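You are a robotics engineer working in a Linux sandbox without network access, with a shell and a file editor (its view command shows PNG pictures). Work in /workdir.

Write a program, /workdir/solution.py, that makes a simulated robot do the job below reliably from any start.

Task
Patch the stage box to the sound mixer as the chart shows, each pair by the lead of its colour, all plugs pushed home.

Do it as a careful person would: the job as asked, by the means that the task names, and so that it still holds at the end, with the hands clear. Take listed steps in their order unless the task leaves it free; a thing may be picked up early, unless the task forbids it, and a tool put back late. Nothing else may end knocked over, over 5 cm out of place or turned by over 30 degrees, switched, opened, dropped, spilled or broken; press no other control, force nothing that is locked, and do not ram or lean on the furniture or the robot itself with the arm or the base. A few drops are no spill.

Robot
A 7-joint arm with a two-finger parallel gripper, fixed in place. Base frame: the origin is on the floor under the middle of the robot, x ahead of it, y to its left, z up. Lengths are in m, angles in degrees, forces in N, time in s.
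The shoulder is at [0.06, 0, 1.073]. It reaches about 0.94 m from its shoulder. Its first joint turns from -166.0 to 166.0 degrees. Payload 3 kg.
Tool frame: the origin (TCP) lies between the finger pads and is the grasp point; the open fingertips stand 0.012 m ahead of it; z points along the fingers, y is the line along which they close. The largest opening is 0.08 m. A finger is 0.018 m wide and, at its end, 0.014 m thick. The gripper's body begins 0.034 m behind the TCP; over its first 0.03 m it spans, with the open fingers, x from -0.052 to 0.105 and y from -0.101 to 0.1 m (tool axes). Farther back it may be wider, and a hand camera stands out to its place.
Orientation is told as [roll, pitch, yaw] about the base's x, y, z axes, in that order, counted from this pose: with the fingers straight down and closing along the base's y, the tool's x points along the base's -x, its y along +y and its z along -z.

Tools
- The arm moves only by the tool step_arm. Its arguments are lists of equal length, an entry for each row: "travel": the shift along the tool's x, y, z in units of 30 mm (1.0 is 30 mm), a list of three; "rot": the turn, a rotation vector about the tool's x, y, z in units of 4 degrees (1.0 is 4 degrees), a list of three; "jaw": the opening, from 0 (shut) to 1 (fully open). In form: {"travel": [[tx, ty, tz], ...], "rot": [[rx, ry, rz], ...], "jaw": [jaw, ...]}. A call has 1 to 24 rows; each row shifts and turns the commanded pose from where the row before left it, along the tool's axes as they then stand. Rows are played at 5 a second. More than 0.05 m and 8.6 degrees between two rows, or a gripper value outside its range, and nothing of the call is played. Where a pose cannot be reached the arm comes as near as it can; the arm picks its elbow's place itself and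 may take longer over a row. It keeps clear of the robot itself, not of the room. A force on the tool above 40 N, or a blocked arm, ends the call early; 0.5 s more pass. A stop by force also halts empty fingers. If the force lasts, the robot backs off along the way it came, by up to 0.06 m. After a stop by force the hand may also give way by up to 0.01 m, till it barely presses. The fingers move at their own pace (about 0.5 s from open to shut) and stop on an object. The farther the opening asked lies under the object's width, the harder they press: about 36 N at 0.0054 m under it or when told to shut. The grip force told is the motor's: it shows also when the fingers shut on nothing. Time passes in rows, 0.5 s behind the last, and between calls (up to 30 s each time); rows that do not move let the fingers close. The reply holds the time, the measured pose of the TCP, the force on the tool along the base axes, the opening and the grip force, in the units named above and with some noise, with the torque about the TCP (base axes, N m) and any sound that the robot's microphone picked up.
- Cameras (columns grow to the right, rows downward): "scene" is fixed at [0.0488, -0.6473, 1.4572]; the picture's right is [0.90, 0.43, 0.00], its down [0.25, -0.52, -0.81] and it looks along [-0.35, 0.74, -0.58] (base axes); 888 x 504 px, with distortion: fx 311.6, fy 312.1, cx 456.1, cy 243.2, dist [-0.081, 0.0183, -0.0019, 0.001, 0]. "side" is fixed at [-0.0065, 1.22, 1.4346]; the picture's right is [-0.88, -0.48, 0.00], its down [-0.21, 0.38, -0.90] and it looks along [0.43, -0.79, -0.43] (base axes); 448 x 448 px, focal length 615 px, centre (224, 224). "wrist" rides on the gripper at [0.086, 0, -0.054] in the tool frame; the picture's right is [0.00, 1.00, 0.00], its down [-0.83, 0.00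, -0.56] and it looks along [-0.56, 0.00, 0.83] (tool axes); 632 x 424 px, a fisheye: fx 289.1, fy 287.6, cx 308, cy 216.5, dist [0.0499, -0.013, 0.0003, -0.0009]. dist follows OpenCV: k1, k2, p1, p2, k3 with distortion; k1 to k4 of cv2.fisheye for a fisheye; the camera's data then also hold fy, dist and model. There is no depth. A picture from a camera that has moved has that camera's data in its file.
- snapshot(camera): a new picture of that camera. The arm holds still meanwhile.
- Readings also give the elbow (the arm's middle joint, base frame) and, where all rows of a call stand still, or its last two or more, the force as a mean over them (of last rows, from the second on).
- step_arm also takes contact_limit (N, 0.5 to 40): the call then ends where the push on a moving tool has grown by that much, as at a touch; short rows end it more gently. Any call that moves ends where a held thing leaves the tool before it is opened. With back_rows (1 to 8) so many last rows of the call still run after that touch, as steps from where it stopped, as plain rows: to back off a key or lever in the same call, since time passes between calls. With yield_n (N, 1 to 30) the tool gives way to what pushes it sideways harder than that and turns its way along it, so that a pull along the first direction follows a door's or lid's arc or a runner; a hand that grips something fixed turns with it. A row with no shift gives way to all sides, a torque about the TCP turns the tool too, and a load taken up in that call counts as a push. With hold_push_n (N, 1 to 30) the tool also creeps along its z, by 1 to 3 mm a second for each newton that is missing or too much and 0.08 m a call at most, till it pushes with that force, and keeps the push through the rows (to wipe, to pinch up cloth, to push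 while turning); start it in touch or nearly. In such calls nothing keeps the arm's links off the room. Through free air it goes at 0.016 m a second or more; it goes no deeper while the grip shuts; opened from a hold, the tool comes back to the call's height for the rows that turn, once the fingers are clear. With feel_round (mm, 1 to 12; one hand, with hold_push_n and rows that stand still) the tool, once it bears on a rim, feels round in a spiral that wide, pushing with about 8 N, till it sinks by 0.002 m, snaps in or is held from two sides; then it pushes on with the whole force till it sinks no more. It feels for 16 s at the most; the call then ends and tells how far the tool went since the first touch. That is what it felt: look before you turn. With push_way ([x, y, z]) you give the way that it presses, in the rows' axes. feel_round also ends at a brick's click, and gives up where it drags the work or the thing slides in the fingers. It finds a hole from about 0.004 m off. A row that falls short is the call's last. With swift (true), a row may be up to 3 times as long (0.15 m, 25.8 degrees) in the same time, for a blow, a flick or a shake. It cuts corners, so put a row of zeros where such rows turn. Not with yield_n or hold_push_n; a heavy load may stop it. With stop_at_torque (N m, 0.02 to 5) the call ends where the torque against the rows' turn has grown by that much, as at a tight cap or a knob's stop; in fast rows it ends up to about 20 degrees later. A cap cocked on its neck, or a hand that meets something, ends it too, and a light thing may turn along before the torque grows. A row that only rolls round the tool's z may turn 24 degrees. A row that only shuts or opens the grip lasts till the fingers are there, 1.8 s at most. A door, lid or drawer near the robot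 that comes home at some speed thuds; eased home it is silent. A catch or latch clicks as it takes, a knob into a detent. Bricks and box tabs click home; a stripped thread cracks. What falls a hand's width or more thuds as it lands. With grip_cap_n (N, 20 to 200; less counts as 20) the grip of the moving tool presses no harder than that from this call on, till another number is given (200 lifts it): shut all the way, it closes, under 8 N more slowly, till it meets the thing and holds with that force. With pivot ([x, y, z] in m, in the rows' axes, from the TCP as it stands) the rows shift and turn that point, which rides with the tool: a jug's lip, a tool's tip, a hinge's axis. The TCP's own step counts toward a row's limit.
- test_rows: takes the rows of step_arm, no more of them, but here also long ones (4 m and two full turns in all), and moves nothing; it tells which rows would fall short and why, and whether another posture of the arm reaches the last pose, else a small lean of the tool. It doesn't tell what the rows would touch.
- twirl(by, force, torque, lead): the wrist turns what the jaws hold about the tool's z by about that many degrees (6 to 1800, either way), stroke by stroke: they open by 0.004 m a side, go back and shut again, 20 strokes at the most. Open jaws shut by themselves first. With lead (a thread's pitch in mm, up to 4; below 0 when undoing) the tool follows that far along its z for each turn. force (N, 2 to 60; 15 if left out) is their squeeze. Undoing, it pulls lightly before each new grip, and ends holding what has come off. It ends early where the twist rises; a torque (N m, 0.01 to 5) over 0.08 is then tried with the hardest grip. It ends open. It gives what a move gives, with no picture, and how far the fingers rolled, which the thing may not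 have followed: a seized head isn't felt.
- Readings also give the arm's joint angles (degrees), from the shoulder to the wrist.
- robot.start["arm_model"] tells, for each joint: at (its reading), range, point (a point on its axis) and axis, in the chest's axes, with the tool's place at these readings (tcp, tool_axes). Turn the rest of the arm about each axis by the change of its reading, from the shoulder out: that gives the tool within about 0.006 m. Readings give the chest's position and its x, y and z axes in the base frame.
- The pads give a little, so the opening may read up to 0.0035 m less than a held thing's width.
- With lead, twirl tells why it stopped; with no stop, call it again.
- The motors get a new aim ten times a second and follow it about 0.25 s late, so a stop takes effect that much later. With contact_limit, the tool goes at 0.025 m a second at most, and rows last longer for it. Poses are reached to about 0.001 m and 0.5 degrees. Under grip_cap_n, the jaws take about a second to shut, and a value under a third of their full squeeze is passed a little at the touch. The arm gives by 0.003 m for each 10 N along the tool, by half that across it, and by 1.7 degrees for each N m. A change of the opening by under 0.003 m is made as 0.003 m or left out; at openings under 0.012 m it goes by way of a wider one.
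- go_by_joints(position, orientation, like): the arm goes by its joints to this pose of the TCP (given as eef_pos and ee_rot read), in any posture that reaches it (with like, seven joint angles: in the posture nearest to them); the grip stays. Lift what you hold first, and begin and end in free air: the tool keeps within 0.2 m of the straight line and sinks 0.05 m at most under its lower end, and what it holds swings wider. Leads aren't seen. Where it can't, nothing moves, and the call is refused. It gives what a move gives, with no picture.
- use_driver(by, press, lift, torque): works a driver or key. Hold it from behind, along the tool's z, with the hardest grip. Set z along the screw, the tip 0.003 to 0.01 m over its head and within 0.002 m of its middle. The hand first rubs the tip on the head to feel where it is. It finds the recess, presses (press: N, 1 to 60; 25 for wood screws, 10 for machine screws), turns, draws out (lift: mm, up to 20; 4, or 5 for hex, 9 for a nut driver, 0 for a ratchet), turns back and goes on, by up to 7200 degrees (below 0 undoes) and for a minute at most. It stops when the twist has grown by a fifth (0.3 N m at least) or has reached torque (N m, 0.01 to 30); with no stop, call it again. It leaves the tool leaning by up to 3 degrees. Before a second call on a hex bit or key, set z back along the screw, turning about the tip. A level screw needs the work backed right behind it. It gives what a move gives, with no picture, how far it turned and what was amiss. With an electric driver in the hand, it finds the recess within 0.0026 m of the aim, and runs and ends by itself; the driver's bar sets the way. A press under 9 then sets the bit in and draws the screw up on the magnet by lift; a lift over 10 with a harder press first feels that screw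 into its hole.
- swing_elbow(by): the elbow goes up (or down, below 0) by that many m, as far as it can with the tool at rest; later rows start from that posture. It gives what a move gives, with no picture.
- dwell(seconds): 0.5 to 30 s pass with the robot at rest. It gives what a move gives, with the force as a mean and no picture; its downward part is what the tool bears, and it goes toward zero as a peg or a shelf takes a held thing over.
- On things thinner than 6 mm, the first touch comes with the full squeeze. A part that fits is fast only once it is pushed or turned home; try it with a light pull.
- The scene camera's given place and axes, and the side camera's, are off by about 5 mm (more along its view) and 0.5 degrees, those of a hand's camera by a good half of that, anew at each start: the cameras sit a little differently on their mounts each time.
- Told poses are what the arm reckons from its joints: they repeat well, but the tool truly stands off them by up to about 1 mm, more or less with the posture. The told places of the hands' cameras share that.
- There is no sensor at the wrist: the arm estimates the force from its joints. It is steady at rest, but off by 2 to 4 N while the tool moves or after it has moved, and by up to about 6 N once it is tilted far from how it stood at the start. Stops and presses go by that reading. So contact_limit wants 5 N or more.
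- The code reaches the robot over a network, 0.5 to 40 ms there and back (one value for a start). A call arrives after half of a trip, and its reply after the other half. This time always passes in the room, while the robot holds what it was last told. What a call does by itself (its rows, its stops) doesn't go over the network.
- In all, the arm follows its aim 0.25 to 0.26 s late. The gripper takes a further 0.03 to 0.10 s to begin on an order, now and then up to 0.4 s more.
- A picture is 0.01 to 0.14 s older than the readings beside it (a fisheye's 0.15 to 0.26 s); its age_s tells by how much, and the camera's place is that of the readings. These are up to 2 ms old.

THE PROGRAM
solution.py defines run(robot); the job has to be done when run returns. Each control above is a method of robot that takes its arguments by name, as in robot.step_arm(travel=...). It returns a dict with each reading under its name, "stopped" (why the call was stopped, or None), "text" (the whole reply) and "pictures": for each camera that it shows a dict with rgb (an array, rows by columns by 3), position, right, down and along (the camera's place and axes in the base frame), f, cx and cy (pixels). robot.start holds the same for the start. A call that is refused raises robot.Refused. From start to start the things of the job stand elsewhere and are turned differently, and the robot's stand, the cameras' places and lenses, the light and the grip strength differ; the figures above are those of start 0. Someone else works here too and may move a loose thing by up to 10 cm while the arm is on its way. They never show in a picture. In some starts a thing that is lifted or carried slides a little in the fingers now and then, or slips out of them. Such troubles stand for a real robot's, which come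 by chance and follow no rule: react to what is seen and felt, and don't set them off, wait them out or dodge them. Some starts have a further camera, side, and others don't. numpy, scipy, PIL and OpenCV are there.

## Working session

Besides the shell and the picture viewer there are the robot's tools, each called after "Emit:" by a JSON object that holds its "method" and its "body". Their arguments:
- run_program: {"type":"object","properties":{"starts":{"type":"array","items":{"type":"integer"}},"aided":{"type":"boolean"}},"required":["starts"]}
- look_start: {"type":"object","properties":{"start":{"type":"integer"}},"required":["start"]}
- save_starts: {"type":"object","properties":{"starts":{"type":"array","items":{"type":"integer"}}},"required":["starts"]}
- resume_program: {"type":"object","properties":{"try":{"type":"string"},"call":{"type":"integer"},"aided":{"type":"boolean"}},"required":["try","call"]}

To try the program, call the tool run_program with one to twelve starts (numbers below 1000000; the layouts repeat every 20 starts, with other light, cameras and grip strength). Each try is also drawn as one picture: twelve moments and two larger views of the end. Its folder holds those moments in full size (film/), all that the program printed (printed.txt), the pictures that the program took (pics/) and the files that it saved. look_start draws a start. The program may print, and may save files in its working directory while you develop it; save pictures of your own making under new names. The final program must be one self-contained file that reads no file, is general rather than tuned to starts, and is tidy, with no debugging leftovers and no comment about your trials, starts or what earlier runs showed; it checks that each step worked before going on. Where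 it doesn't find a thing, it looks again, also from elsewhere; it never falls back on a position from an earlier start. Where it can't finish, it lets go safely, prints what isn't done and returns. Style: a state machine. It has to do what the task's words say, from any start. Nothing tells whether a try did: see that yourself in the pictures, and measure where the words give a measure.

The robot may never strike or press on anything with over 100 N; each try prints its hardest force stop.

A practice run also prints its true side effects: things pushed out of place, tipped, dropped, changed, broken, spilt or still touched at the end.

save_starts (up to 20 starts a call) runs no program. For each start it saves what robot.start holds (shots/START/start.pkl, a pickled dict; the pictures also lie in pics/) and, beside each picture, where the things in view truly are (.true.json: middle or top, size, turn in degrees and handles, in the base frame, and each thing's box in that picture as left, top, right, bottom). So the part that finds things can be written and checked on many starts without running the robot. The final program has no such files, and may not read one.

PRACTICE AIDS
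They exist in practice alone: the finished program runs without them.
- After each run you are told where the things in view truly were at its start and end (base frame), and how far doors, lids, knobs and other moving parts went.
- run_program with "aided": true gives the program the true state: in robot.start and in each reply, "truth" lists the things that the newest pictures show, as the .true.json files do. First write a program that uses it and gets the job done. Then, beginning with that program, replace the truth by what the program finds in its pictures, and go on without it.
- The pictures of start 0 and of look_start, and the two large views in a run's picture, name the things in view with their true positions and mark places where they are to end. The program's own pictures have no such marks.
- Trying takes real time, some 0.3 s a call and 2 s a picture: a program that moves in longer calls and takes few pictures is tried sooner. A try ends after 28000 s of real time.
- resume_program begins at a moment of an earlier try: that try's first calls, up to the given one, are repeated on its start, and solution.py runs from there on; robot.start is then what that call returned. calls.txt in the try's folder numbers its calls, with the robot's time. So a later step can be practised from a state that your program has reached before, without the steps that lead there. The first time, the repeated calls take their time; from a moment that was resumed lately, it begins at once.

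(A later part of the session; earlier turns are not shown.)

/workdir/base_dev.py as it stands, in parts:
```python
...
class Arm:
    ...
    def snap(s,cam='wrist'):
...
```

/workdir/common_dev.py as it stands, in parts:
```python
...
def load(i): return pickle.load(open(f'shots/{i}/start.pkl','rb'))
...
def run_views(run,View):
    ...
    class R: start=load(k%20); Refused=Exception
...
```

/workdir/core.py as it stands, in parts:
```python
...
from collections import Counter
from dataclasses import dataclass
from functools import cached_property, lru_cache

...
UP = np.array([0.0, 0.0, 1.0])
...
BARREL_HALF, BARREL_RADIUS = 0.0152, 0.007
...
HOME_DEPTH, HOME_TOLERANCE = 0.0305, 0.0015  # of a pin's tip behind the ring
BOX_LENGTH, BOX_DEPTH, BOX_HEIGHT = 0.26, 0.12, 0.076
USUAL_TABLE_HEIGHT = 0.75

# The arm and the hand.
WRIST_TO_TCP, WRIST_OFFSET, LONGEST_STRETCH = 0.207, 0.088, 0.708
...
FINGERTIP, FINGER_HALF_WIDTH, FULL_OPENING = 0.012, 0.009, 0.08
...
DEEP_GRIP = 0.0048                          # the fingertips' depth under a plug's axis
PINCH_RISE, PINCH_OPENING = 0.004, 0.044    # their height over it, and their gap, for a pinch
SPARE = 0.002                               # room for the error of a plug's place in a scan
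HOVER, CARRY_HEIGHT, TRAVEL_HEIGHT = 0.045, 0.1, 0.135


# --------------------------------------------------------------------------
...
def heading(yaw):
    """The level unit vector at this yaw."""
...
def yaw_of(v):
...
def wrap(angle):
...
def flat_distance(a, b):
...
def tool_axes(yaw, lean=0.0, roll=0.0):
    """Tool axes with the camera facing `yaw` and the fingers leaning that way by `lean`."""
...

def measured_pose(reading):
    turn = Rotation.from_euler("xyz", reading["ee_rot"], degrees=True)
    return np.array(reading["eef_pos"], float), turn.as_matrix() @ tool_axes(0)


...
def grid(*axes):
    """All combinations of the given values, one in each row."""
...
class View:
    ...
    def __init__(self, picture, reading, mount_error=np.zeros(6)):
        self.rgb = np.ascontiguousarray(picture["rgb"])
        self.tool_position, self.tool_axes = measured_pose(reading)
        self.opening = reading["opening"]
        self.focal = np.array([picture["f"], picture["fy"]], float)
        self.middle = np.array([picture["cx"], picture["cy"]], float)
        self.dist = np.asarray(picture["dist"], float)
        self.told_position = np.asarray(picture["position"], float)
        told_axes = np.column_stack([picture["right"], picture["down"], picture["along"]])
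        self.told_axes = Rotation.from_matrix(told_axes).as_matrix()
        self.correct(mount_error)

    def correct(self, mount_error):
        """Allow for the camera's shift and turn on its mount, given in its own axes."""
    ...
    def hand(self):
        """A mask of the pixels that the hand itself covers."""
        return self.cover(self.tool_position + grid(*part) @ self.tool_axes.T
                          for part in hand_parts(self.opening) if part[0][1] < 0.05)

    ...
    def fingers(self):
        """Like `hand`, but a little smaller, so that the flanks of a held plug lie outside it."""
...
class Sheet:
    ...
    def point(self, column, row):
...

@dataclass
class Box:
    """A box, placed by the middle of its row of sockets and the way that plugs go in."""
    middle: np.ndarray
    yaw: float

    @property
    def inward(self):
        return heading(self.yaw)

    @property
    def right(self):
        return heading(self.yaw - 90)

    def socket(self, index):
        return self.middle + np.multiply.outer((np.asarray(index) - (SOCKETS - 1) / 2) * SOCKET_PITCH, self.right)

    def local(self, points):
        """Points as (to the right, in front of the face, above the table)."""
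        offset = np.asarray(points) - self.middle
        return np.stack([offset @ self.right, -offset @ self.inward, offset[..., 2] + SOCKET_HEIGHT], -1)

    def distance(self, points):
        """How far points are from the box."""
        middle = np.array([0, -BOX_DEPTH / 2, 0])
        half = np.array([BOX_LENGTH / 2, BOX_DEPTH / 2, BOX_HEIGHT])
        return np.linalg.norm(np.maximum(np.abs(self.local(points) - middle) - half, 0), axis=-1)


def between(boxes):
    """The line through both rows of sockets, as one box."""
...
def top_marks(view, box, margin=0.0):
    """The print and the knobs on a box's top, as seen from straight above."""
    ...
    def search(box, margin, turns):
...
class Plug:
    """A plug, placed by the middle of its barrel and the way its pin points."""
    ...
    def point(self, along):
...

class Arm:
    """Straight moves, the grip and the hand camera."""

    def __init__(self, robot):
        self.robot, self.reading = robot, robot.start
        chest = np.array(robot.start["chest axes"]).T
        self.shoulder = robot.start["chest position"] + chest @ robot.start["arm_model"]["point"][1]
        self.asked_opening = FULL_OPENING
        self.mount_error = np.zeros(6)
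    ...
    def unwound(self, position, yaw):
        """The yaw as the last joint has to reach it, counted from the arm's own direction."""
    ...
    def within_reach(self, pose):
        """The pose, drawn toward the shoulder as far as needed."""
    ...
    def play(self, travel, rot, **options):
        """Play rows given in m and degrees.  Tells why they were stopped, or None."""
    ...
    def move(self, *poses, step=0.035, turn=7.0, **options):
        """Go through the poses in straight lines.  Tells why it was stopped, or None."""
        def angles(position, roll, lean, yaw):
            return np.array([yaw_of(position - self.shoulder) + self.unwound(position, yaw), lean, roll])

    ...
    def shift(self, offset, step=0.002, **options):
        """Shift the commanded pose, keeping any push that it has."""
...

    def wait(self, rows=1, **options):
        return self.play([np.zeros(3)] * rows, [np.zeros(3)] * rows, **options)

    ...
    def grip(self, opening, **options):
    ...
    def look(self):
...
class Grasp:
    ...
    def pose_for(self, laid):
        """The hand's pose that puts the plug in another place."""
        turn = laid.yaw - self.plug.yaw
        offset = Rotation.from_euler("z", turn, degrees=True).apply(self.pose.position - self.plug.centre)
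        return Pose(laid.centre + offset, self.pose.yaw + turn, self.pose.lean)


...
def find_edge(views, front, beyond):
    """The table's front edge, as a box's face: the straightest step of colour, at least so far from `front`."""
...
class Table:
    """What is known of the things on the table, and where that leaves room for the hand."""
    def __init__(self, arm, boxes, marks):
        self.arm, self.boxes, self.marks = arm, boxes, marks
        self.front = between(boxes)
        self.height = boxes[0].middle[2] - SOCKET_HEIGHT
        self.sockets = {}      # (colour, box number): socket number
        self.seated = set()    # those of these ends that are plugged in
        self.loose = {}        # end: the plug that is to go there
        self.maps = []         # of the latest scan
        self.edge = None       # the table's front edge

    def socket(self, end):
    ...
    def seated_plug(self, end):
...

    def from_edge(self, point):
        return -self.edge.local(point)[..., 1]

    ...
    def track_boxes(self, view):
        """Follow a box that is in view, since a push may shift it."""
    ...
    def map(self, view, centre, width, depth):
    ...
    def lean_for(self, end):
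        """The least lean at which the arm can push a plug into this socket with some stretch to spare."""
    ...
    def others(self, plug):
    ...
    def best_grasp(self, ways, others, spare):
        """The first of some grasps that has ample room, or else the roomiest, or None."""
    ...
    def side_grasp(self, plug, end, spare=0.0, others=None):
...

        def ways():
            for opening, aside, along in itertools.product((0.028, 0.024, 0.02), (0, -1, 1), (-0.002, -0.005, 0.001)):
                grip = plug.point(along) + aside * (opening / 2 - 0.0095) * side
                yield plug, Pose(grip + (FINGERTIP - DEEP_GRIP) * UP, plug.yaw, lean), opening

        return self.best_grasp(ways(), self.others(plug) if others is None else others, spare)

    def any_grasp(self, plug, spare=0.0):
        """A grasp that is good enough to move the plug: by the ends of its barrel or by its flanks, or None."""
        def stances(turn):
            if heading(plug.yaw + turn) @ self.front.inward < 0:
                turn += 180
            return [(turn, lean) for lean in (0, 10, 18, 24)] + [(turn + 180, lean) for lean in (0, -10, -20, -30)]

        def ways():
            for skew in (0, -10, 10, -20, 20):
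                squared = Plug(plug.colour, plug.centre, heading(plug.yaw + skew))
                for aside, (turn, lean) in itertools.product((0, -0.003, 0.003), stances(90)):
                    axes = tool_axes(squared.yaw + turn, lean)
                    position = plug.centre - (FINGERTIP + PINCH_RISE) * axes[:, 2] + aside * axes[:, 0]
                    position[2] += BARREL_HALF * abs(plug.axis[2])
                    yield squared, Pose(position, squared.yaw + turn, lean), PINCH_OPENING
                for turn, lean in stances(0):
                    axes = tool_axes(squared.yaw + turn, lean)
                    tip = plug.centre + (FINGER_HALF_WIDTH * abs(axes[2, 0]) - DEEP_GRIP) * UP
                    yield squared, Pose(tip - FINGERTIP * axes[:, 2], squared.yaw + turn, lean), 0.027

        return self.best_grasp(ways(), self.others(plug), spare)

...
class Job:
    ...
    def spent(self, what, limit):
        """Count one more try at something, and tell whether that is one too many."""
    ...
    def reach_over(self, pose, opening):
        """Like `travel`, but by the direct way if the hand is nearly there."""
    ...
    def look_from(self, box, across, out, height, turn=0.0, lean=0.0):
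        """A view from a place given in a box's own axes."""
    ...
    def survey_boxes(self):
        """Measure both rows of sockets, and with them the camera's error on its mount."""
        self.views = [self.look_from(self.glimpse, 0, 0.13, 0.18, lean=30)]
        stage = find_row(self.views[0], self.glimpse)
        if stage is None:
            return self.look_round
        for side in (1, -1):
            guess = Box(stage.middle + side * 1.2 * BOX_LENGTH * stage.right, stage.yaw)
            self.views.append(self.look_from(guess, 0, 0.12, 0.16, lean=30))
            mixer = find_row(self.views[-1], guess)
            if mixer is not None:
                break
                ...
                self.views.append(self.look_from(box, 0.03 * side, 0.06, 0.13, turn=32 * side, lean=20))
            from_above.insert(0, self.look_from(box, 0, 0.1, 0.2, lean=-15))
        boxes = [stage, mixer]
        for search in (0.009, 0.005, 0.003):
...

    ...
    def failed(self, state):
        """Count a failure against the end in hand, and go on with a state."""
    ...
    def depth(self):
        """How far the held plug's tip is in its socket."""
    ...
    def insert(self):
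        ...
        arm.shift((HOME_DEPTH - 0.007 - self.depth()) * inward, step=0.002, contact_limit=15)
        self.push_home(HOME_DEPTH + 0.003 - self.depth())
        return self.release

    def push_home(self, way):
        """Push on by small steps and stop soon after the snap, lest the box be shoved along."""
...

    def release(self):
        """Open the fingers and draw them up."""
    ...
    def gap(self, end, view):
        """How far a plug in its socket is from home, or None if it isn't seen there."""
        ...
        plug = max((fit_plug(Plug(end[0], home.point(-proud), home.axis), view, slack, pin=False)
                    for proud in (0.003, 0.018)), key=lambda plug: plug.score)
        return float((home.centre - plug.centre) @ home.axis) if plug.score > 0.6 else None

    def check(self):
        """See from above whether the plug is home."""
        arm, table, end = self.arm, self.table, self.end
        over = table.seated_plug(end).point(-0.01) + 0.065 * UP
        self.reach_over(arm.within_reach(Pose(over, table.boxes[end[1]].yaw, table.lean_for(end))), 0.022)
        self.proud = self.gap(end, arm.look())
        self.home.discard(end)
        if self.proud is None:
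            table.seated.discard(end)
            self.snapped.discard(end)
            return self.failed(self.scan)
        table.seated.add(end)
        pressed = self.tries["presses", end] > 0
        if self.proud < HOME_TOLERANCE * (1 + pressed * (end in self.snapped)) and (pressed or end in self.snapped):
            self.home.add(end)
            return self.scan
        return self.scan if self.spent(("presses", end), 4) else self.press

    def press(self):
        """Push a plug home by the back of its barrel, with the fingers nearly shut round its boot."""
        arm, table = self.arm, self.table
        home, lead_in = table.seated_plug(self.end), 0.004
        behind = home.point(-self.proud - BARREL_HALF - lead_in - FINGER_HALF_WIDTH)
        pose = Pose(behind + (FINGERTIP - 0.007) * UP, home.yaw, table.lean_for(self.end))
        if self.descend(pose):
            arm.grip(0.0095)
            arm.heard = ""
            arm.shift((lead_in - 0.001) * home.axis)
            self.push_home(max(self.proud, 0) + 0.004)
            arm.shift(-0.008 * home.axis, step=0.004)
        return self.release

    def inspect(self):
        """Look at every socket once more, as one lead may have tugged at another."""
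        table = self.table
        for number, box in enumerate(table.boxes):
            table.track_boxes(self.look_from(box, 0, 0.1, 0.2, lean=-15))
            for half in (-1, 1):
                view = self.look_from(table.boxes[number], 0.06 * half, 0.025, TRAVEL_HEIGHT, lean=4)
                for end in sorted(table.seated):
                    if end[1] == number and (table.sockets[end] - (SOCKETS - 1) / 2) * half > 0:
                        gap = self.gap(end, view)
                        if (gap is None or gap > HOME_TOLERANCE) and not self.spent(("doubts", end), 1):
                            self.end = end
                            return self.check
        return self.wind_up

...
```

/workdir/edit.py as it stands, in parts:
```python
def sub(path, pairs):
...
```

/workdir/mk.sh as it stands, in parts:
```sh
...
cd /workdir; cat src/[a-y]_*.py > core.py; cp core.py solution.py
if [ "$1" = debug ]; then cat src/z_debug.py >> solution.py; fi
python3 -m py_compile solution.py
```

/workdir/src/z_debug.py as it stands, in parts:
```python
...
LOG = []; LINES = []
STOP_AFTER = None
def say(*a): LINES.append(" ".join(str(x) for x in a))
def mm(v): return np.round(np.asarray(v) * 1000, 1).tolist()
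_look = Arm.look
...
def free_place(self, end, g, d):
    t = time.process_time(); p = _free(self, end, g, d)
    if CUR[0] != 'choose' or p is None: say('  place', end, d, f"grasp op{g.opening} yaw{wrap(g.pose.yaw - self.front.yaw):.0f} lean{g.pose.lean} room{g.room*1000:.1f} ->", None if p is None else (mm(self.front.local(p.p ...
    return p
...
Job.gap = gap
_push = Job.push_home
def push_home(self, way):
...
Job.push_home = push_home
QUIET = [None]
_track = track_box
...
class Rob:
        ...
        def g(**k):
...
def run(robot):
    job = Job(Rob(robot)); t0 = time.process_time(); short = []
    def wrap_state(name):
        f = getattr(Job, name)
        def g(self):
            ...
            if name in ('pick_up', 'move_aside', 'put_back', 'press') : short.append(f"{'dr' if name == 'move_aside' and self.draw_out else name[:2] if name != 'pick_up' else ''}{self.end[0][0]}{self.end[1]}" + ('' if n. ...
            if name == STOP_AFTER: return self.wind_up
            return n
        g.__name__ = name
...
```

```bash
cd /workdir && python3 - <<'E'
from edit import sub
sub('src/a_head.py',[
("BOX_LENGTH, BOX_DEPTH, BOX_HEIGHT = 0.26, 0.12, 0.076\n",
 "BOX_LENGTH, BOX_DEPTH, BOX_HEIGHT = 0.26, 0.12, 0.076\nBOX_FRICTION, FRICTION_RADIUS = 28.0, 0.07    # N, and the lever at which it resists a turn\nFARTHEST_SHOVE = 0.03\n"),
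("""def measured_pose(reading):
    turn = Rotation.from_euler("xyz", reading["ee_rot"], degrees=True)
    return np.array(reading["eef_pos"], float), turn.as_matrix() @ tool_axes(0)
""",'''@dataclass
class Pose:
    """A place of the TCP, with the hand's angles as in `tool_axes`."""
    position: np.ndarray
    yaw: float
    lean: float = 0.0
    roll: float = 0.0

    @classmethod
    def of(cls, reading):
        roll, pitch, yaw = reading["ee_rot"]
        return cls(np.array(reading["eef_pos"], float), yaw, -pitch, roll)

    @cached_property
    def axes(self):
        return tool_axes(self.yaw, self.lean, self.roll)

    def shifted(self, offset):
        return replace(self, position=self.position + offset)

    def at_height(self, z):
        return self.shifted((z - self.position[2]) * UP)

    def spun(self, angle):
        """The pose turned about the line of the fingers."""
        axes = self.axes @ Rotation.from_euler("z", angle, degrees=True).as_matrix()
        roll, pitch, yaw = Rotation.from_matrix(axes @ tool_axes(0)).as_euler("xyz", degrees=True)
        return Pose(self.position, yaw, -pitch, roll)
'''),
("from dataclasses import dataclass\n","from dataclasses import dataclass, replace\n"),
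("        self.tool_position, self.tool_axes = measured_pose(reading)\n        self.opening = reading[\"opening\"]\n","        self.tool, self.opening = Pose.of(reading), reading[\"opening\"]\n"),
("self.tool_position + grid(*part) @ self.tool_axes.T","self.tool.position + grid(*part) @ self.tool.axes.T"),
])
sub('src/e_arm.py',[
(("@dataclass\nclass Pose","class Arm:"),""),
(("    @property\n    def position","    @property\n    def opening"),'''    @property
    def pose(self):
        return Pose.of(self.reading)

    @property
    def position(self):
        return self.pose.position

    @property
    def axes(self):
        return self.pose.axes

'''),
(("        def angles(position, roll","            count ="),'''        def angles(pose):
            yaw = yaw_of(pose.position - self.shoulder) + self.unwound(pose.position, pose.yaw)
            return np.array([yaw, pose.lean, pose.roll])

        position, axes, start = self.position, self.axes, angles(self.pose)
        travel, rot = [], []
        for pose in poses:
            end, way = angles(pose), pose.position - position
'''),
('''    def wait(self''','''    def stroke(self, direction):
        """Push briskly, and ease off again."""
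        return self.play([self.axes.T @ direction * length for length in (0.02, -0.008)], np.zeros((2, 3)))

    def wait(self'''),
])
sub('src/f_room.py',[
("return Pose(laid.centre + offset, self.pose.yaw + turn, self.pose.lean)","return replace(self.pose, position=laid.centre + offset, yaw=self.pose.yaw + turn)"),
("        self.front = between(boxes)\n","        self.front, self.surveyed = between(boxes), list(boxes)\n"),
('''    def from_edge(self''','''    def steadiness(self, end):
        """The push on this end's socket that its box bears without sliding or turning."""
        lever = flat_distance(self.socket(end), self.boxes[end[1]].middle)
        return BOX_FRICTION / np.hypot(1, lever / FRICTION_RADIUS)

    def from_edge(self'''),
(("        def ways():\n            for skew","        return self.best_grasp(ways(), self.others(plug), spare)"),'''        def ways():
            for skew in (0, -10, 10, -20, 20):
                for aside, (turn, lean) in itertools.product((0, -0.003, 0.003), stances(90)):
                    pose = Pose(plug.centre + BARREL_HALF * abs(plug.axis[2]) * UP, plug.yaw + turn, lean).spun(skew)
                    across, closing, along = pose.axes.T
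                    squared = Plug(plug.colour, plug.centre, closing * np.sign(closing @ plug.axis))
                    yield squared, pose.shifted(aside * across - (FINGERTIP + PINCH_RISE) * along), PINCH_OPENING
                squared = Plug(plug.colour, plug.centre, heading(plug.yaw + skew))
                for turn, lean in stances(0):
                    pose = Pose(plug.centre, squared.yaw + turn, lean)
                    rise = FINGER_HALF_WIDTH * abs(pose.axes[2, 0]) - DEEP_GRIP
                    yield squared, pose.shifted(rise * UP - FINGERTIP * pose.axes[:, 2]), 0.027

'''),
])
sub('src/g_job.py',[
("        self.push_home(HOME_DEPTH + 0.003 - self.depth())\n","        self.ease_in(HOME_DEPTH + 0.003 - self.depth(), self.table.steadiness(self.end) + 3)\n"),
(("    def push_home","    def release"),'''    def ease_in(self, way, most):
        """Push on by small steps and stop soon after the snap, lest the box be shoved along.

        Tells whether the push grew to `most` before there was a snap.
        """
        arm, inward = self.arm, self.table.boxes[self.end[1]].inward
        start, steps_after_snap = arm.position, 0
        for _ in range(24):
            steps_after_snap += "snap" in arm.heard
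            stopped = arm.opening < 0.006 or arm.shift(0.0012 * inward)
            push = -inward @ arm.reading["wrist_force"]
            if "snap" in arm.heard:
                self.snapped.add(self.end)
            elif push > most and not stopped:
                return True
            if stopped or steps_after_snap == 3 or (arm.position - start) @ inward > way or push > 32:
                break
        return False

'''),
("for proud in (0.003, 0.018))","for proud in (0.002, 0.011, 0.02))"),
(("    def check(self)","    def inspect"),'''    def check(self):
        """See from above whether the plug is home; one that did not snap in may have pushed its box along."""
        arm, table, end = self.arm, self.table, self.end
        if end not in self.snapped:
            table.track_boxes(self.look_from(table.boxes[end[1]], *OVERVIEW))
        over = table.seated_plug(end).point(-0.01) + 0.065 * UP
        self.reach_over(arm.within_reach(Pose(over, table.boxes[end[1]].yaw, table.lean_for(end))), 0.022)
        self.proud = self.gap(end, arm.look())
        self.home.discard(end)
        if self.proud is None:
            table.seated.discard(end)
            self.snapped.discard(end)
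            return self.failed(self.scan)
        table.seated.add(end)
        presses = self.tries["presses", end]
        if end in self.snapped:
            is_home = self.proud < HOME_TOLERANCE * (2 if presses else 1)
        else:
            is_home = self.proud < HOME_TOLERANCE / 2 and presses >= 2
        if is_home:
            self.home.add(end)
        shoved = flat_distance(table.boxes[end[1]].middle, table.surveyed[end[1]].middle) > FARTHEST_SHOVE
        return self.scan if is_home or presses >= (2 if shoved else 5) else self.press

    def press(self):
        """Push a plug home by the back of its barrel, with the fingers nearly shut round its boot.

        A plug that is stiffer than its box is steady takes brisk strokes, against which the box's mass holds it.
        """
        arm, table = self.arm, self.table
        self.tries["presses", self.end] += 1
        home, lead_in = table.seated_plug(self.end), 0.004
        behind = home.point(-self.proud - BARREL_HALF - lead_in - FINGER_HALF_WIDTH)
        if self.descend(Pose(behind + (FINGERTIP - 0.007) * UP, home.yaw, table.lean_for(self.end))):
            arm.grip(0.0095)
            arm.heard = ""
            arm.shift((lead_in - 0.001) * home.axis)
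            way, most = max(self.proud, 0) + 0.004, table.steadiness(self.end) - 2
            for _ in range(2 if self.end not in self.snapped or self.proud > 2 * HOME_TOLERANCE else 0):
                if not self.ease_in(way, most) or arm.stroke(home.axis):
                    break
            else:
                self.ease_in(way, most + 5)
            arm.shift(-0.008 * home.axis, step=0.004)
        return self.release

'''),
("self.look_from(box, 0, 0.1, 0.2, lean=-15))\n            for half","self.look_from(box, *OVERVIEW))\n            for half"),
("self.look_from(box, 0, 0.1, 0.2, lean=-15))","self.look_from(box, *OVERVIEW))"),
('''                        if (gap is None or gap > HOME_TOLERANCE) and not self.spent(("doubts", end), 1):
                            self.end = end
                            return self.check
''','''                        if (gap is None or gap > HOME_TOLERANCE) and not self.spent(("doubts", end), 2):
                            self.end = end
                            return self.check
'''),
])
sub('src/a_head.py',[("HOVER, CARRY_HEIGHT, TRAVEL_HEIGHT = 0.045, 0.1, 0.135\n","HOVER, CARRY_HEIGHT, TRAVEL_HEIGHT = 0.045, 0.1, 0.135\nOVERVIEW = (0, 0.1, 0.2, 0, -15)            # of a box: across, out, height, turn and lean\n")])
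sub('src/z_debug.py',[
(("_push = Job.push_home","QUIET = [None]"),'''_push = Job.ease_in
def ease_in(self, way, most):
    QUIET[0] = []; inward = self.table.boxes[self.end[1]].inward; p0 = self.arm.position; d0 = self.depth() if self.held else 0
    r = _push(self, way, most); R = QUIET[0]; QUIET[0] = None
    say(f"  push from {d0 * 1000:.1f} way {way * 1000:.1f} most {most:.0f} stiff {r}:", ' '.join(f"{(np.array(x['eef_pos']) - p0) @ inward * 1000:.1f}/{-inward @ x['wrist_force']:.0f}{'*' if x.get('heard') else ''}" for x in R), 'grip', R[-1]['grip_force'] if R else '')
    return r
Job.ease_in = ease_in
_stroke = Arm.stroke
def stroke(self, d):
    p0 = self.position; r = _stroke(self, d); say(f"  stroke {(self.position - p0) @ d * 1000:.1f} heard={self.heard}"); return r
Arm.stroke = stroke
_desc = Job.descend
def descend(self, pose):
    r = _desc(self, pose); say(f"  descend {r} miss{mm((self.arm.position - pose.position) @ pose.axes)} F{self.arm.reading['wrist_force']}"); return r
Job.descend = descend
'''),
("lean{g.pose.lean} ","lean{g.pose.lean:.0f} roll{g.pose.roll:.0f} "),
("STOP_AFTER = None\n","STOP_AFTER = None\nRESUME = None\n"),
("    job = Job(Rob(robot)); t0 = time.process_time(); short = []\n",'''    rob = Rob(robot); t0 = time.process_time(); short = []
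    if RESUME:
        import base64, zlib
        S = pickle.loads(zlib.decompress(base64.b64decode(RESUME))); rob.start = {**S['start'], **robot.start}
    job = Job(rob)
    if RESUME:
        job.arm.mount_error = S['mount']; job.arm.shoulder = S['shoulder']
        T = job.table = Table(job.arm, [Box(*b) for b in S['boxes']], S['marks']); T.sockets = S['sockets']; T.seated = S['seated']; T.edge = Box(*S['edge'])
        job.home = set(T.seated); job.snapped = set(T.seated); job.look_round = lambda: job.scan
'''),
("            if name == STOP_AFTER: return self.wind_up\n","            if STOP_AFTER and STOP_AFTER(name, self): return None\n"),
])
E
cat > mkres.py <<'E'
"""mkres.py RUN CALL [python expr of (name, job) to stop after]"""
import sys,zlib,base64,subprocess
subprocess.run(['./mk.sh','debug'])
from common_dev import *
import core
run,call=sys.argv[1],sys.argv[2]
d=glob.glob(f'runs/{run}*')[0]; lines=open(d+'/trace.txt').read().split('\n')
k=next(i for i,l in enumerate(lines) if l.startswith(f'scan  call{call} '))
i=[int(l.split()[1]) for l in lines[:k] if l.startswith('  pic ')][-1]
L,V=run_views(run,core.View)
t=L[i]['table']; t0=next(l['table'] for l in L[1:] if 'table' in l); s=[n for n in range(1,len(L)) if L[n]['state']=='survey_boxes']
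b0=[core.Box(*b) for b in t0['boxes']]; mount=L[i]['mount']; marks=[]
for n,b in zip((s[-1],s[-4]),b0):
    v=V[n]; v.correct(mount); marks.append(core.top_marks(v,b))
f=[n for n in range(1,len(L)) if L[n]['state']=='scan'][:2]; e=core.find_edge([V[n] for n in f],core.between(b0),0.18)
st=load(int(re.search(r'start(\d+)',d).group(1))%20); st={k:v for k,v in st.items() if k in('arm_model','chest axes','chest position')}
sh=st["chest position"]+np.array(st["chest axes"]).T@st["arm_model"]["point"][1]
S=dict(start=st,shoulder=sh,mount=mount,boxes=t['boxes'],marks=marks,sockets=t['sockets'],seated=t['seated'],edge=(e.middle,e.yaw))
open('solution.py','a').write(f"\nRESUME = {base64.b64encode(zlib.compress(pickle.dumps(S)))!r}\n"+(f"STOP_AFTER = lambda name, job: {sys.argv[3]}\n" if len(sys.argv)>3 else ''))
print(len(t['seated']),'seated')
E
python3 mkres.py 014_start34 638; grep -n "measured_pose\|tool_position" src/*.py
```

```text
9 seated
```

Emit:
{"method": "resume_program", "body": {"try": "014_start34", "call": 638, "aided": true}}

```text
start 34: the program ran to its end; ended at 1081 s after 156 calls; force stops 0; side effects: none; picture: runs/022_start34/film.png
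truly, at the start (base frame, m): red lead middle [0.321, 0.435, 0.744]; red plug middle [0.112, 0.63, 0.747], turned -140.0 degrees; red plug middle [0.573, 0.303, 0.747], turned -11.0 degrees; yellow lead middle [0.265, 0.326, 0.743]; yellow plug middle [0.062, 0.533, 0.747], turned -137.0 degrees; yellow plug middle [0.47, 0.121, 0.747], turned 47.0 degrees; green lead middle [0.376, 0.466, 0.743]; green plug middle [0.169, 0.668, 0.747], turned -134.0 degrees; green plug middle [0.586, 0.266, 0.747], turned 48.0 degrees; blue lead middle [0.401, 0.315, 0.743]; blue plug middle [0.197, 0.52, 0.747], turned 49.0 degrees; blue plug middle [0.615, 0.118, 0.747], turned -136.0 degrees; white lead middle [0.423, 0.356, 0.743]; white plug middle [0.207, 0.549, 0.747], turned 52.0 degrees; white plug middle [0.638, 0.161, 0.747], turned -139.0 degrees; orange lead middle [0.311, 0.356, 0.743]
truly, at the end (base frame, m): red lead middle [0.288, 0.442, 0.756]; red plug middle [0.247, 0.645, 0.78], turned -42.0 degrees; red plug middle [0.489, 0.419, 0.78], turned -46.0 degrees; yellow lead middle [0.269, 0.428, 0.758]; yellow plug middle [0.277, 0.618, 0.78], turned 137.0 degrees; yellow plug middle [0.461, 0.448, 0.78], turned 136.0 degrees; green lead middle [0.326, 0.413, 0.759]; green plug middle [0.307, 0.592, 0.78], turned 136.0 degrees; green plug middle [0.544, 0.362, 0.78], turned -48.0 degrees; blue lead middle [0.373, 0.352, 0.758]; blue plug middle [0.337, 0.565, 0.78], turned 135.0 degrees; blue plug middle [0.572, 0.333, 0.78], turned -50.0 degrees; white lead middle [0.415, 0.371, 0.755]; white plug middle [0.367, 0.539, 0.78], turned -37.0 degrees; white plug middle [0.517, 0.391, 0.78], turned -46.0 degrees; orange lead middle [0.397, 0.309, 0.757]
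All leads are plugged in as the chart shows.
drr0 r1 o1 r0 | pics 27 calls 156 cpu 9
```

```bash
cd /workdir && grep -E "^(press|insert)|push|gap|track|stroke|descend" runs/022_start34/trace.txt | cut -c1-200 | head -24
```

```text
  descend True miss[-0.2, 0.0, -0.5] F[-0.1, -0.5, 2.0]
  descend True miss[0.2, 0.3, -0.4] F[-0.6, -0.9, 2.3]
insert ('red', 1) call38 t944
  push from 18.8 way 14.7 most 24 stiff False: 0.1/4 0.1/7 0.2/10 0.7/13 1.5/16 2.2/18 2.6/19 3.5/20 4.5/20 5.9/20 7.5/19 8.8/19 10.0/20 11.0/20* 12.1/20 12.5/22 13.9/20 grip 41.1
  gap ('red', 1) -0.5 heard=snap
  track [[-0.0, -1.2], [-0.0, -0.8]]
  descend True miss[0.1, 0.3, 0.1] F[-0.3, -0.2, 3.0]
insert ('orange', 1) call81 t995
  push from 19.4 way 14.1 most 19 stiff False: 1.6/12 2.5/12 4.0/12 5.2/12 6.4/12 7.5/12 8.6/12* 9.8/12 9.9/14 11.5/16 grip 40.5
  gap ('orange', 1) -0.6 heard=snap
  descend True miss[0.7, -0.4, 0.2] F[-2.3, 0.5, 1.3]
insert ('red', 0) call120 t1045
  push from 21.2 way 12.3 most 19 stiff False: 1.1/9 1.9/9 3.4/10 4.8/9 5.7/9 7.4/8 8.3/9* 9.2/9 9.7/12 9.7/15 grip 40.9
  gap ('red', 0) 0.6 heard=snap
  gap ('green', 0) 0.8 heard=snap
  gap ('red', 0) 0.5 heard=snap
  gap ('yellow', 0) 0.8 heard=snap
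  gap ('blue', 0) 1.1 heard=snap
  gap ('orange', 0) 0.7 heard=snap
  gap ('white', 0) 1.2 heard=snap
  gap ('red', 1) -0.0 heard=snap
  gap ('white', 1) -0.5 heard=snap
  gap ('yellow', 1) -0.2 heard=snap
  gap ('blue', 1) 0.0 heard=snap
```

```bash
cd /workdir && cat > t19.py <<'E'
import sys,re,glob,numpy as np
rows=[];names=[]
for d in sorted(glob.glob('runs/01[234]_*')):
    L=open(d+'/trace.txt').read().split('\n'); n=0
    for i,l in enumerate(L):
        m=re.match(r"insert \('(\w)\w+', (\d)\)",l)
        if not m: continue
        p=next(x for x in L[i:i+6] if 'push from' in x) if any('push from' in x for x in L[i:i+6]) else None
        if not p: continue
        st=re.findall(r"(-?[\d.]+)/(-?\d+)(\*?)",p.split(':')[1]); k=[j for j,s in enumerate(st) if s[2]]; e=k[0]+1 if k else len(st)
        F=np.median([int(s[1]) for s in st[max(0,e-4):e]])
        h=next(x for x in L[i::-1] if x.startswith('  held')); v=list(map(float,re.findall(r"-?\d+\.?\d*(?:e-?\d+)?",h)))
        f=next(x for x in L[i::-1] if x.startswith('  fit')); w=list(map(float,re.findall(r"-?\d+\.\d+",f)))
        n+=1; rows.append([F,n,*v[:9],*w[:8],float(re.search(r"from ([\d.]+)",p)[1])]); names.append(d[-2:]+m[1]+m[2])
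R=np.array(rows); lab='F n cx cy cz ax ay az hx hy hz da ds dz dyaw slope z score d0'.split()
for j in range(1,R.shape[1]): print(lab[j],f"sd{R[:,j].std():.3f} r={np.corrcoef(R[:,0],R[:,j])[0,1]:.2f} |r|={np.corrcoef(R[:,0],abs(R[:,j]-np.median(R[:,j])))[0,1]:.2f}",end=' ; ')
print(); print(np.histogram(R[:,0],np.arange(6.5,24,1))[0])
for e in 'y1 o0 r1 w0 b0 w1 g1 g0 y0 b1 o1 r0'.split(): print(e,np.round(np.mean([r[0] for r,n in zip(R,names) if n[2:]==e]),1),end=' ')
E
python3 t19.py
```

```text
n sd3.452 r=-0.03 |r|=-0.07 ; cx sd1.140 r=0.26 |r|=0.08 ; cy sd0.441 r=-0.00 |r|=0.10 ; cz sd0.744 r=-0.29 |r|=0.08 ; ax sd0.003 r=0.08 |r|=-0.05 ; ay sd0.006 r=-0.07 |r|=-0.01 ; az sd0.027 r=0.15 |r|=-0.10 ; hx sd0.186 r=0.03 |r|=0.02 ; hy sd0.222 r=-0.05 |r|=-0.03 ; hz sd0.239 r=-0.24 |r|=0.02 ; da sd0.755 r=-0.21 |r|=0.02 ; ds sd0.228 r=0.02 |r|=0.04 ; dz sd0.417 r=0.32 |r|=-0.02 ; dyaw sd0.324 r=-0.04 |r|=-0.04 ; slope sd0.766 r=-0.26 |r|=-0.07 ; z sd0.001 r=0.13 |r|=0.03 ; score sd0.038 r=0.13 |r|=-0.02 ; d0 sd1.027 r=-0.68 |r|=0.49 ; 
[ 1 10 23 48 34 21 21 13 19 13  8 12  6  3  3  5  0]
y1 13.3 o0 12.4 r1 12.4 w0 11.6 b0 12.7 w1 11.6 g1 13.7 g0 14.1 y0 12.4 b1 12.4 o1 12.8 r0 11.2 
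```

```bash
cd /workdir && cat > t20.py <<'E'
import sys,re,glob,numpy as np,pickle
from core import *
rows=[]
for d in sorted(sum((glob.glob(f'runs/{a}_*') for a in sys.argv[1:]),[])):
    L=open(d+'/trace.txt').read().split('\n'); G=[None]+pickle.load(open(d+'/log.pkl','rb'))
    for i,l in enumerate(L):
        m=re.match(r"insert \('(\w+)', (\d)\)",l)
        if not m or m[1]=='orange' or not any('push from' in x for x in L[i:i+6]): continue
        p=next(x for x in L[i:i+6] if 'push from' in x)
        st=re.findall(r"(-?[\d.]+)/(-?\d+)(\*?)",p.split(':')[1]); k=[j for j,s in enumerate(st) if s[2]]; e=k[0]+1 if k else len(st)
        F=np.median([int(s[1]) for s in st[max(0,e-4):e]])
        n=int(next(x for x in L[i::-1] if x.startswith('  pic')).split()[1]); g=G[n]
        h=next(x for x in L[i::-1] if x.startswith('  held')); v=list(map(float,re.findall(r"-?\d+\.?\d*(?:e-?\d+)?",h)))
        f=Plug(**g['fits'][-1][1]); g0=Plug(**g['fits'][-1][0]); end=g['end']; box=Box(*g['table']['boxes'][end[1]]); s=box.socket(g['table']['sockets'][end])+np.array(v[6:9])/1000
        c=[np.array(t['centre']) for t in g['truth'] or [] if t['name']==m[1]+' plug' and np.linalg.norm(np.array(t['centre'])-f.centre)<0.02]
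        if not c: continue
        e=(c[0]-f.point(0.01))*1000; e0=(c[0]-g0.point(0.01))*1000
        rows.append([F,e@box.inward,e@box.right,e[2],(s[2]-0.78)*1000,e[2]+(s[2]-0.78)*1000,e0[2],f.slope,g0.slope,wrap(f.yaw-g0.yaw)])
R=np.array(rows); print(len(R))
for j,l in enumerate('F along right up holez total guessup slope slope0 dyaw'.split()): print(l,f"mean{R[:,j].mean():.2f} sd{R[:,j].std():.2f} r={np.corrcoef(R[:,0],R[:,j])[0,1]:.2f}")
for a,b in ((-9,-1),(-1,-.6),(-.6,-.3),(-.3,0),(0,.3),(.3,.6),(.6,1),(1,9)):
    k=(R[:,5]>a)&(R[:,5]<=b); print(a,b,k.sum(),np.round(R[k,0].mean(),1) if k.any() else '', np.round(np.percentile(R[k,0],90),1) if k.any() else '')
E
python3 t20.py 012 013 014
```

```text
200
F mean12.53 sd3.45 r=1.00
along mean-0.15 sd0.89 r=0.37
right mean0.17 sd0.69 r=0.05
up mean-0.31 sd0.63 r=-0.12
holez mean0.23 sd0.51 r=-0.23
total mean-0.08 sd0.53 r=-0.36
guessup mean-0.24 sd0.66 r=0.04
slope mean0.60 sd0.76 r=-0.26
slope0 mean0.02 sd0.17 r=-0.20
dyaw mean0.16 sd0.32 r=-0.05
-9 -1 10 15.7 18.1
-1 -0.6 27 14.2 21.0
-0.6 -0.3 37 13.1 17.7
-0.3 0 37 12.5 16.4
0 0.3 39 11.5 14.2
0.3 0.6 27 12.1 18.0
0.6 1 19 10.8 12.6
1 9 4 10.2 11.6
```

```bash
cd /workdir && grep -E "^scan|^pick_up \('orange', 1" runs/013_start27/trace.txt | grep -B1 pick_up;  grep -E "^scan|^pick_up \('red', 0" runs/014_start35/trace.txt | grep -B1 pick_up; python3 mkres.py 014_start35 $(grep -E "^scan|^pick_up \('red', 0" runs/014_start35/trace.txt | grep -B1 pick_up | head -1 | sed -E 's/.*call([0-9]+).*/\1/')
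```

```text
scan  call550 t707
pick_up ('orange', 1) call557 t714
scan  call625 t841
pick_up ('red', 0) call632 t850
11 seated
```

```bash
cd /workdir && ls src runs && wc -l src/* && cat mk.sh mkres.py
```

```text
runs:
002_start0
003_start0
004_start0
004_start1
004_start2
004_start3
004_start4
004_start5
004_start6
004_start7
004_start8
004_start9
005_start10
005_start13
005_start14
005_start15
005_start17
005_start18
005_start19
005_start3
005_start4
005_start6
005_start7
005_start8
006_start0
007_start3
008_start3
009_start3
010_start0
010_start2
010_start3
010_start4
011_start0
011_start3
012_start0
012_start2
012_start3
012_start4
013_start21
013_start25
013_start26
013_start27
013_start28
013_start29
013_start30
013_start31
014_start32
014_start33
014_start34
014_start35
014_start36
014_start37
014_start38
014_start39
015_start27
016_start35
017_start35
018_start35
019_start35
020_start35
021_start35
022_start34

src:
a_head.py
b_boxes.py
c_chart.py
d_plugs.py
e_arm.py
f_room.py
g_job.py
z_debug.py
  304 src/a_head.py
  195 src/b_boxes.py
  105 src/c_chart.py
  205 src/d_plugs.py
  122 src/e_arm.py
  242 src/f_room.py
  491 src/g_job.py
  109 src/z_debug.py
 1773 total
#!/bin/bash
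cd /workdir; cat src/[a-y]_*.py > core.py; cp core.py solution.py
if [ "$1" = debug ]; then cat src/z_debug.py >> solution.py; fi
python3 -m py_compile solution.py
"""mkres.py RUN CALL [python expr of (name, job) to stop after]"""
import sys,zlib,base64,subprocess
subprocess.run(['./mk.sh','debug'])
from common_dev import *
import core
run,call=sys.argv[1],sys.argv[2]
d=glob.glob(f'runs/{run}*')[0]; lines=open(d+'/trace.txt').read().split('\n')
k=next(i for i,l in enumerate(lines) if l.startswith(f'scan  call{call} '))
i=[int(l.split()[1]) for l in lines[:k] if l.startswith('  pic ')][-1]
L,V=run_views(run,core.View)
t=L[i]['table']; t0=next(l['table'] for l in L[1:] if 'table' in l); s=[n for n in range(1,len(L)) if L[n]['state']=='survey_boxes']
b0=[core.Box(*b) for b in t0['boxes']]; mount=L[i]['mount']; marks=[]
for n,b in zip((s[-1],s[-4]),b0):
    v=V[n]; v.correct(mount); marks.append(core.top_marks(v,b))
f=[n for n in range(1,len(L)) if L[n]['state']=='scan'][:2]; e=core.find_edge([V[n] for n in f],core.between(b0),0.18)
st=load(int(re.search(r'start(\d+)',d).group(1))%20); st={k:v for k,v in st.items() if k in('arm_model','chest axes','chest position')}
sh=st["chest position"]+np.array(st["chest axes"]).T@st["arm_model"]["point"][1]
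S=dict(start=st,shoulder=sh,mount=mount,boxes=t['boxes'],marks=marks,sockets=t['sockets'],seated=t['seated'],edge=(e.middle,e.yaw))
open('solution.py','a').write(f"\nRESUME = {base64.b64encode(zlib.compress(pickle.dumps(S)))!r}\n"+(f"STOP_AFTER = lambda name, job: {sys.argv[3]}\n" if len(sys.argv)>3 else ''))
print(len(t['seated']),'seated')
```

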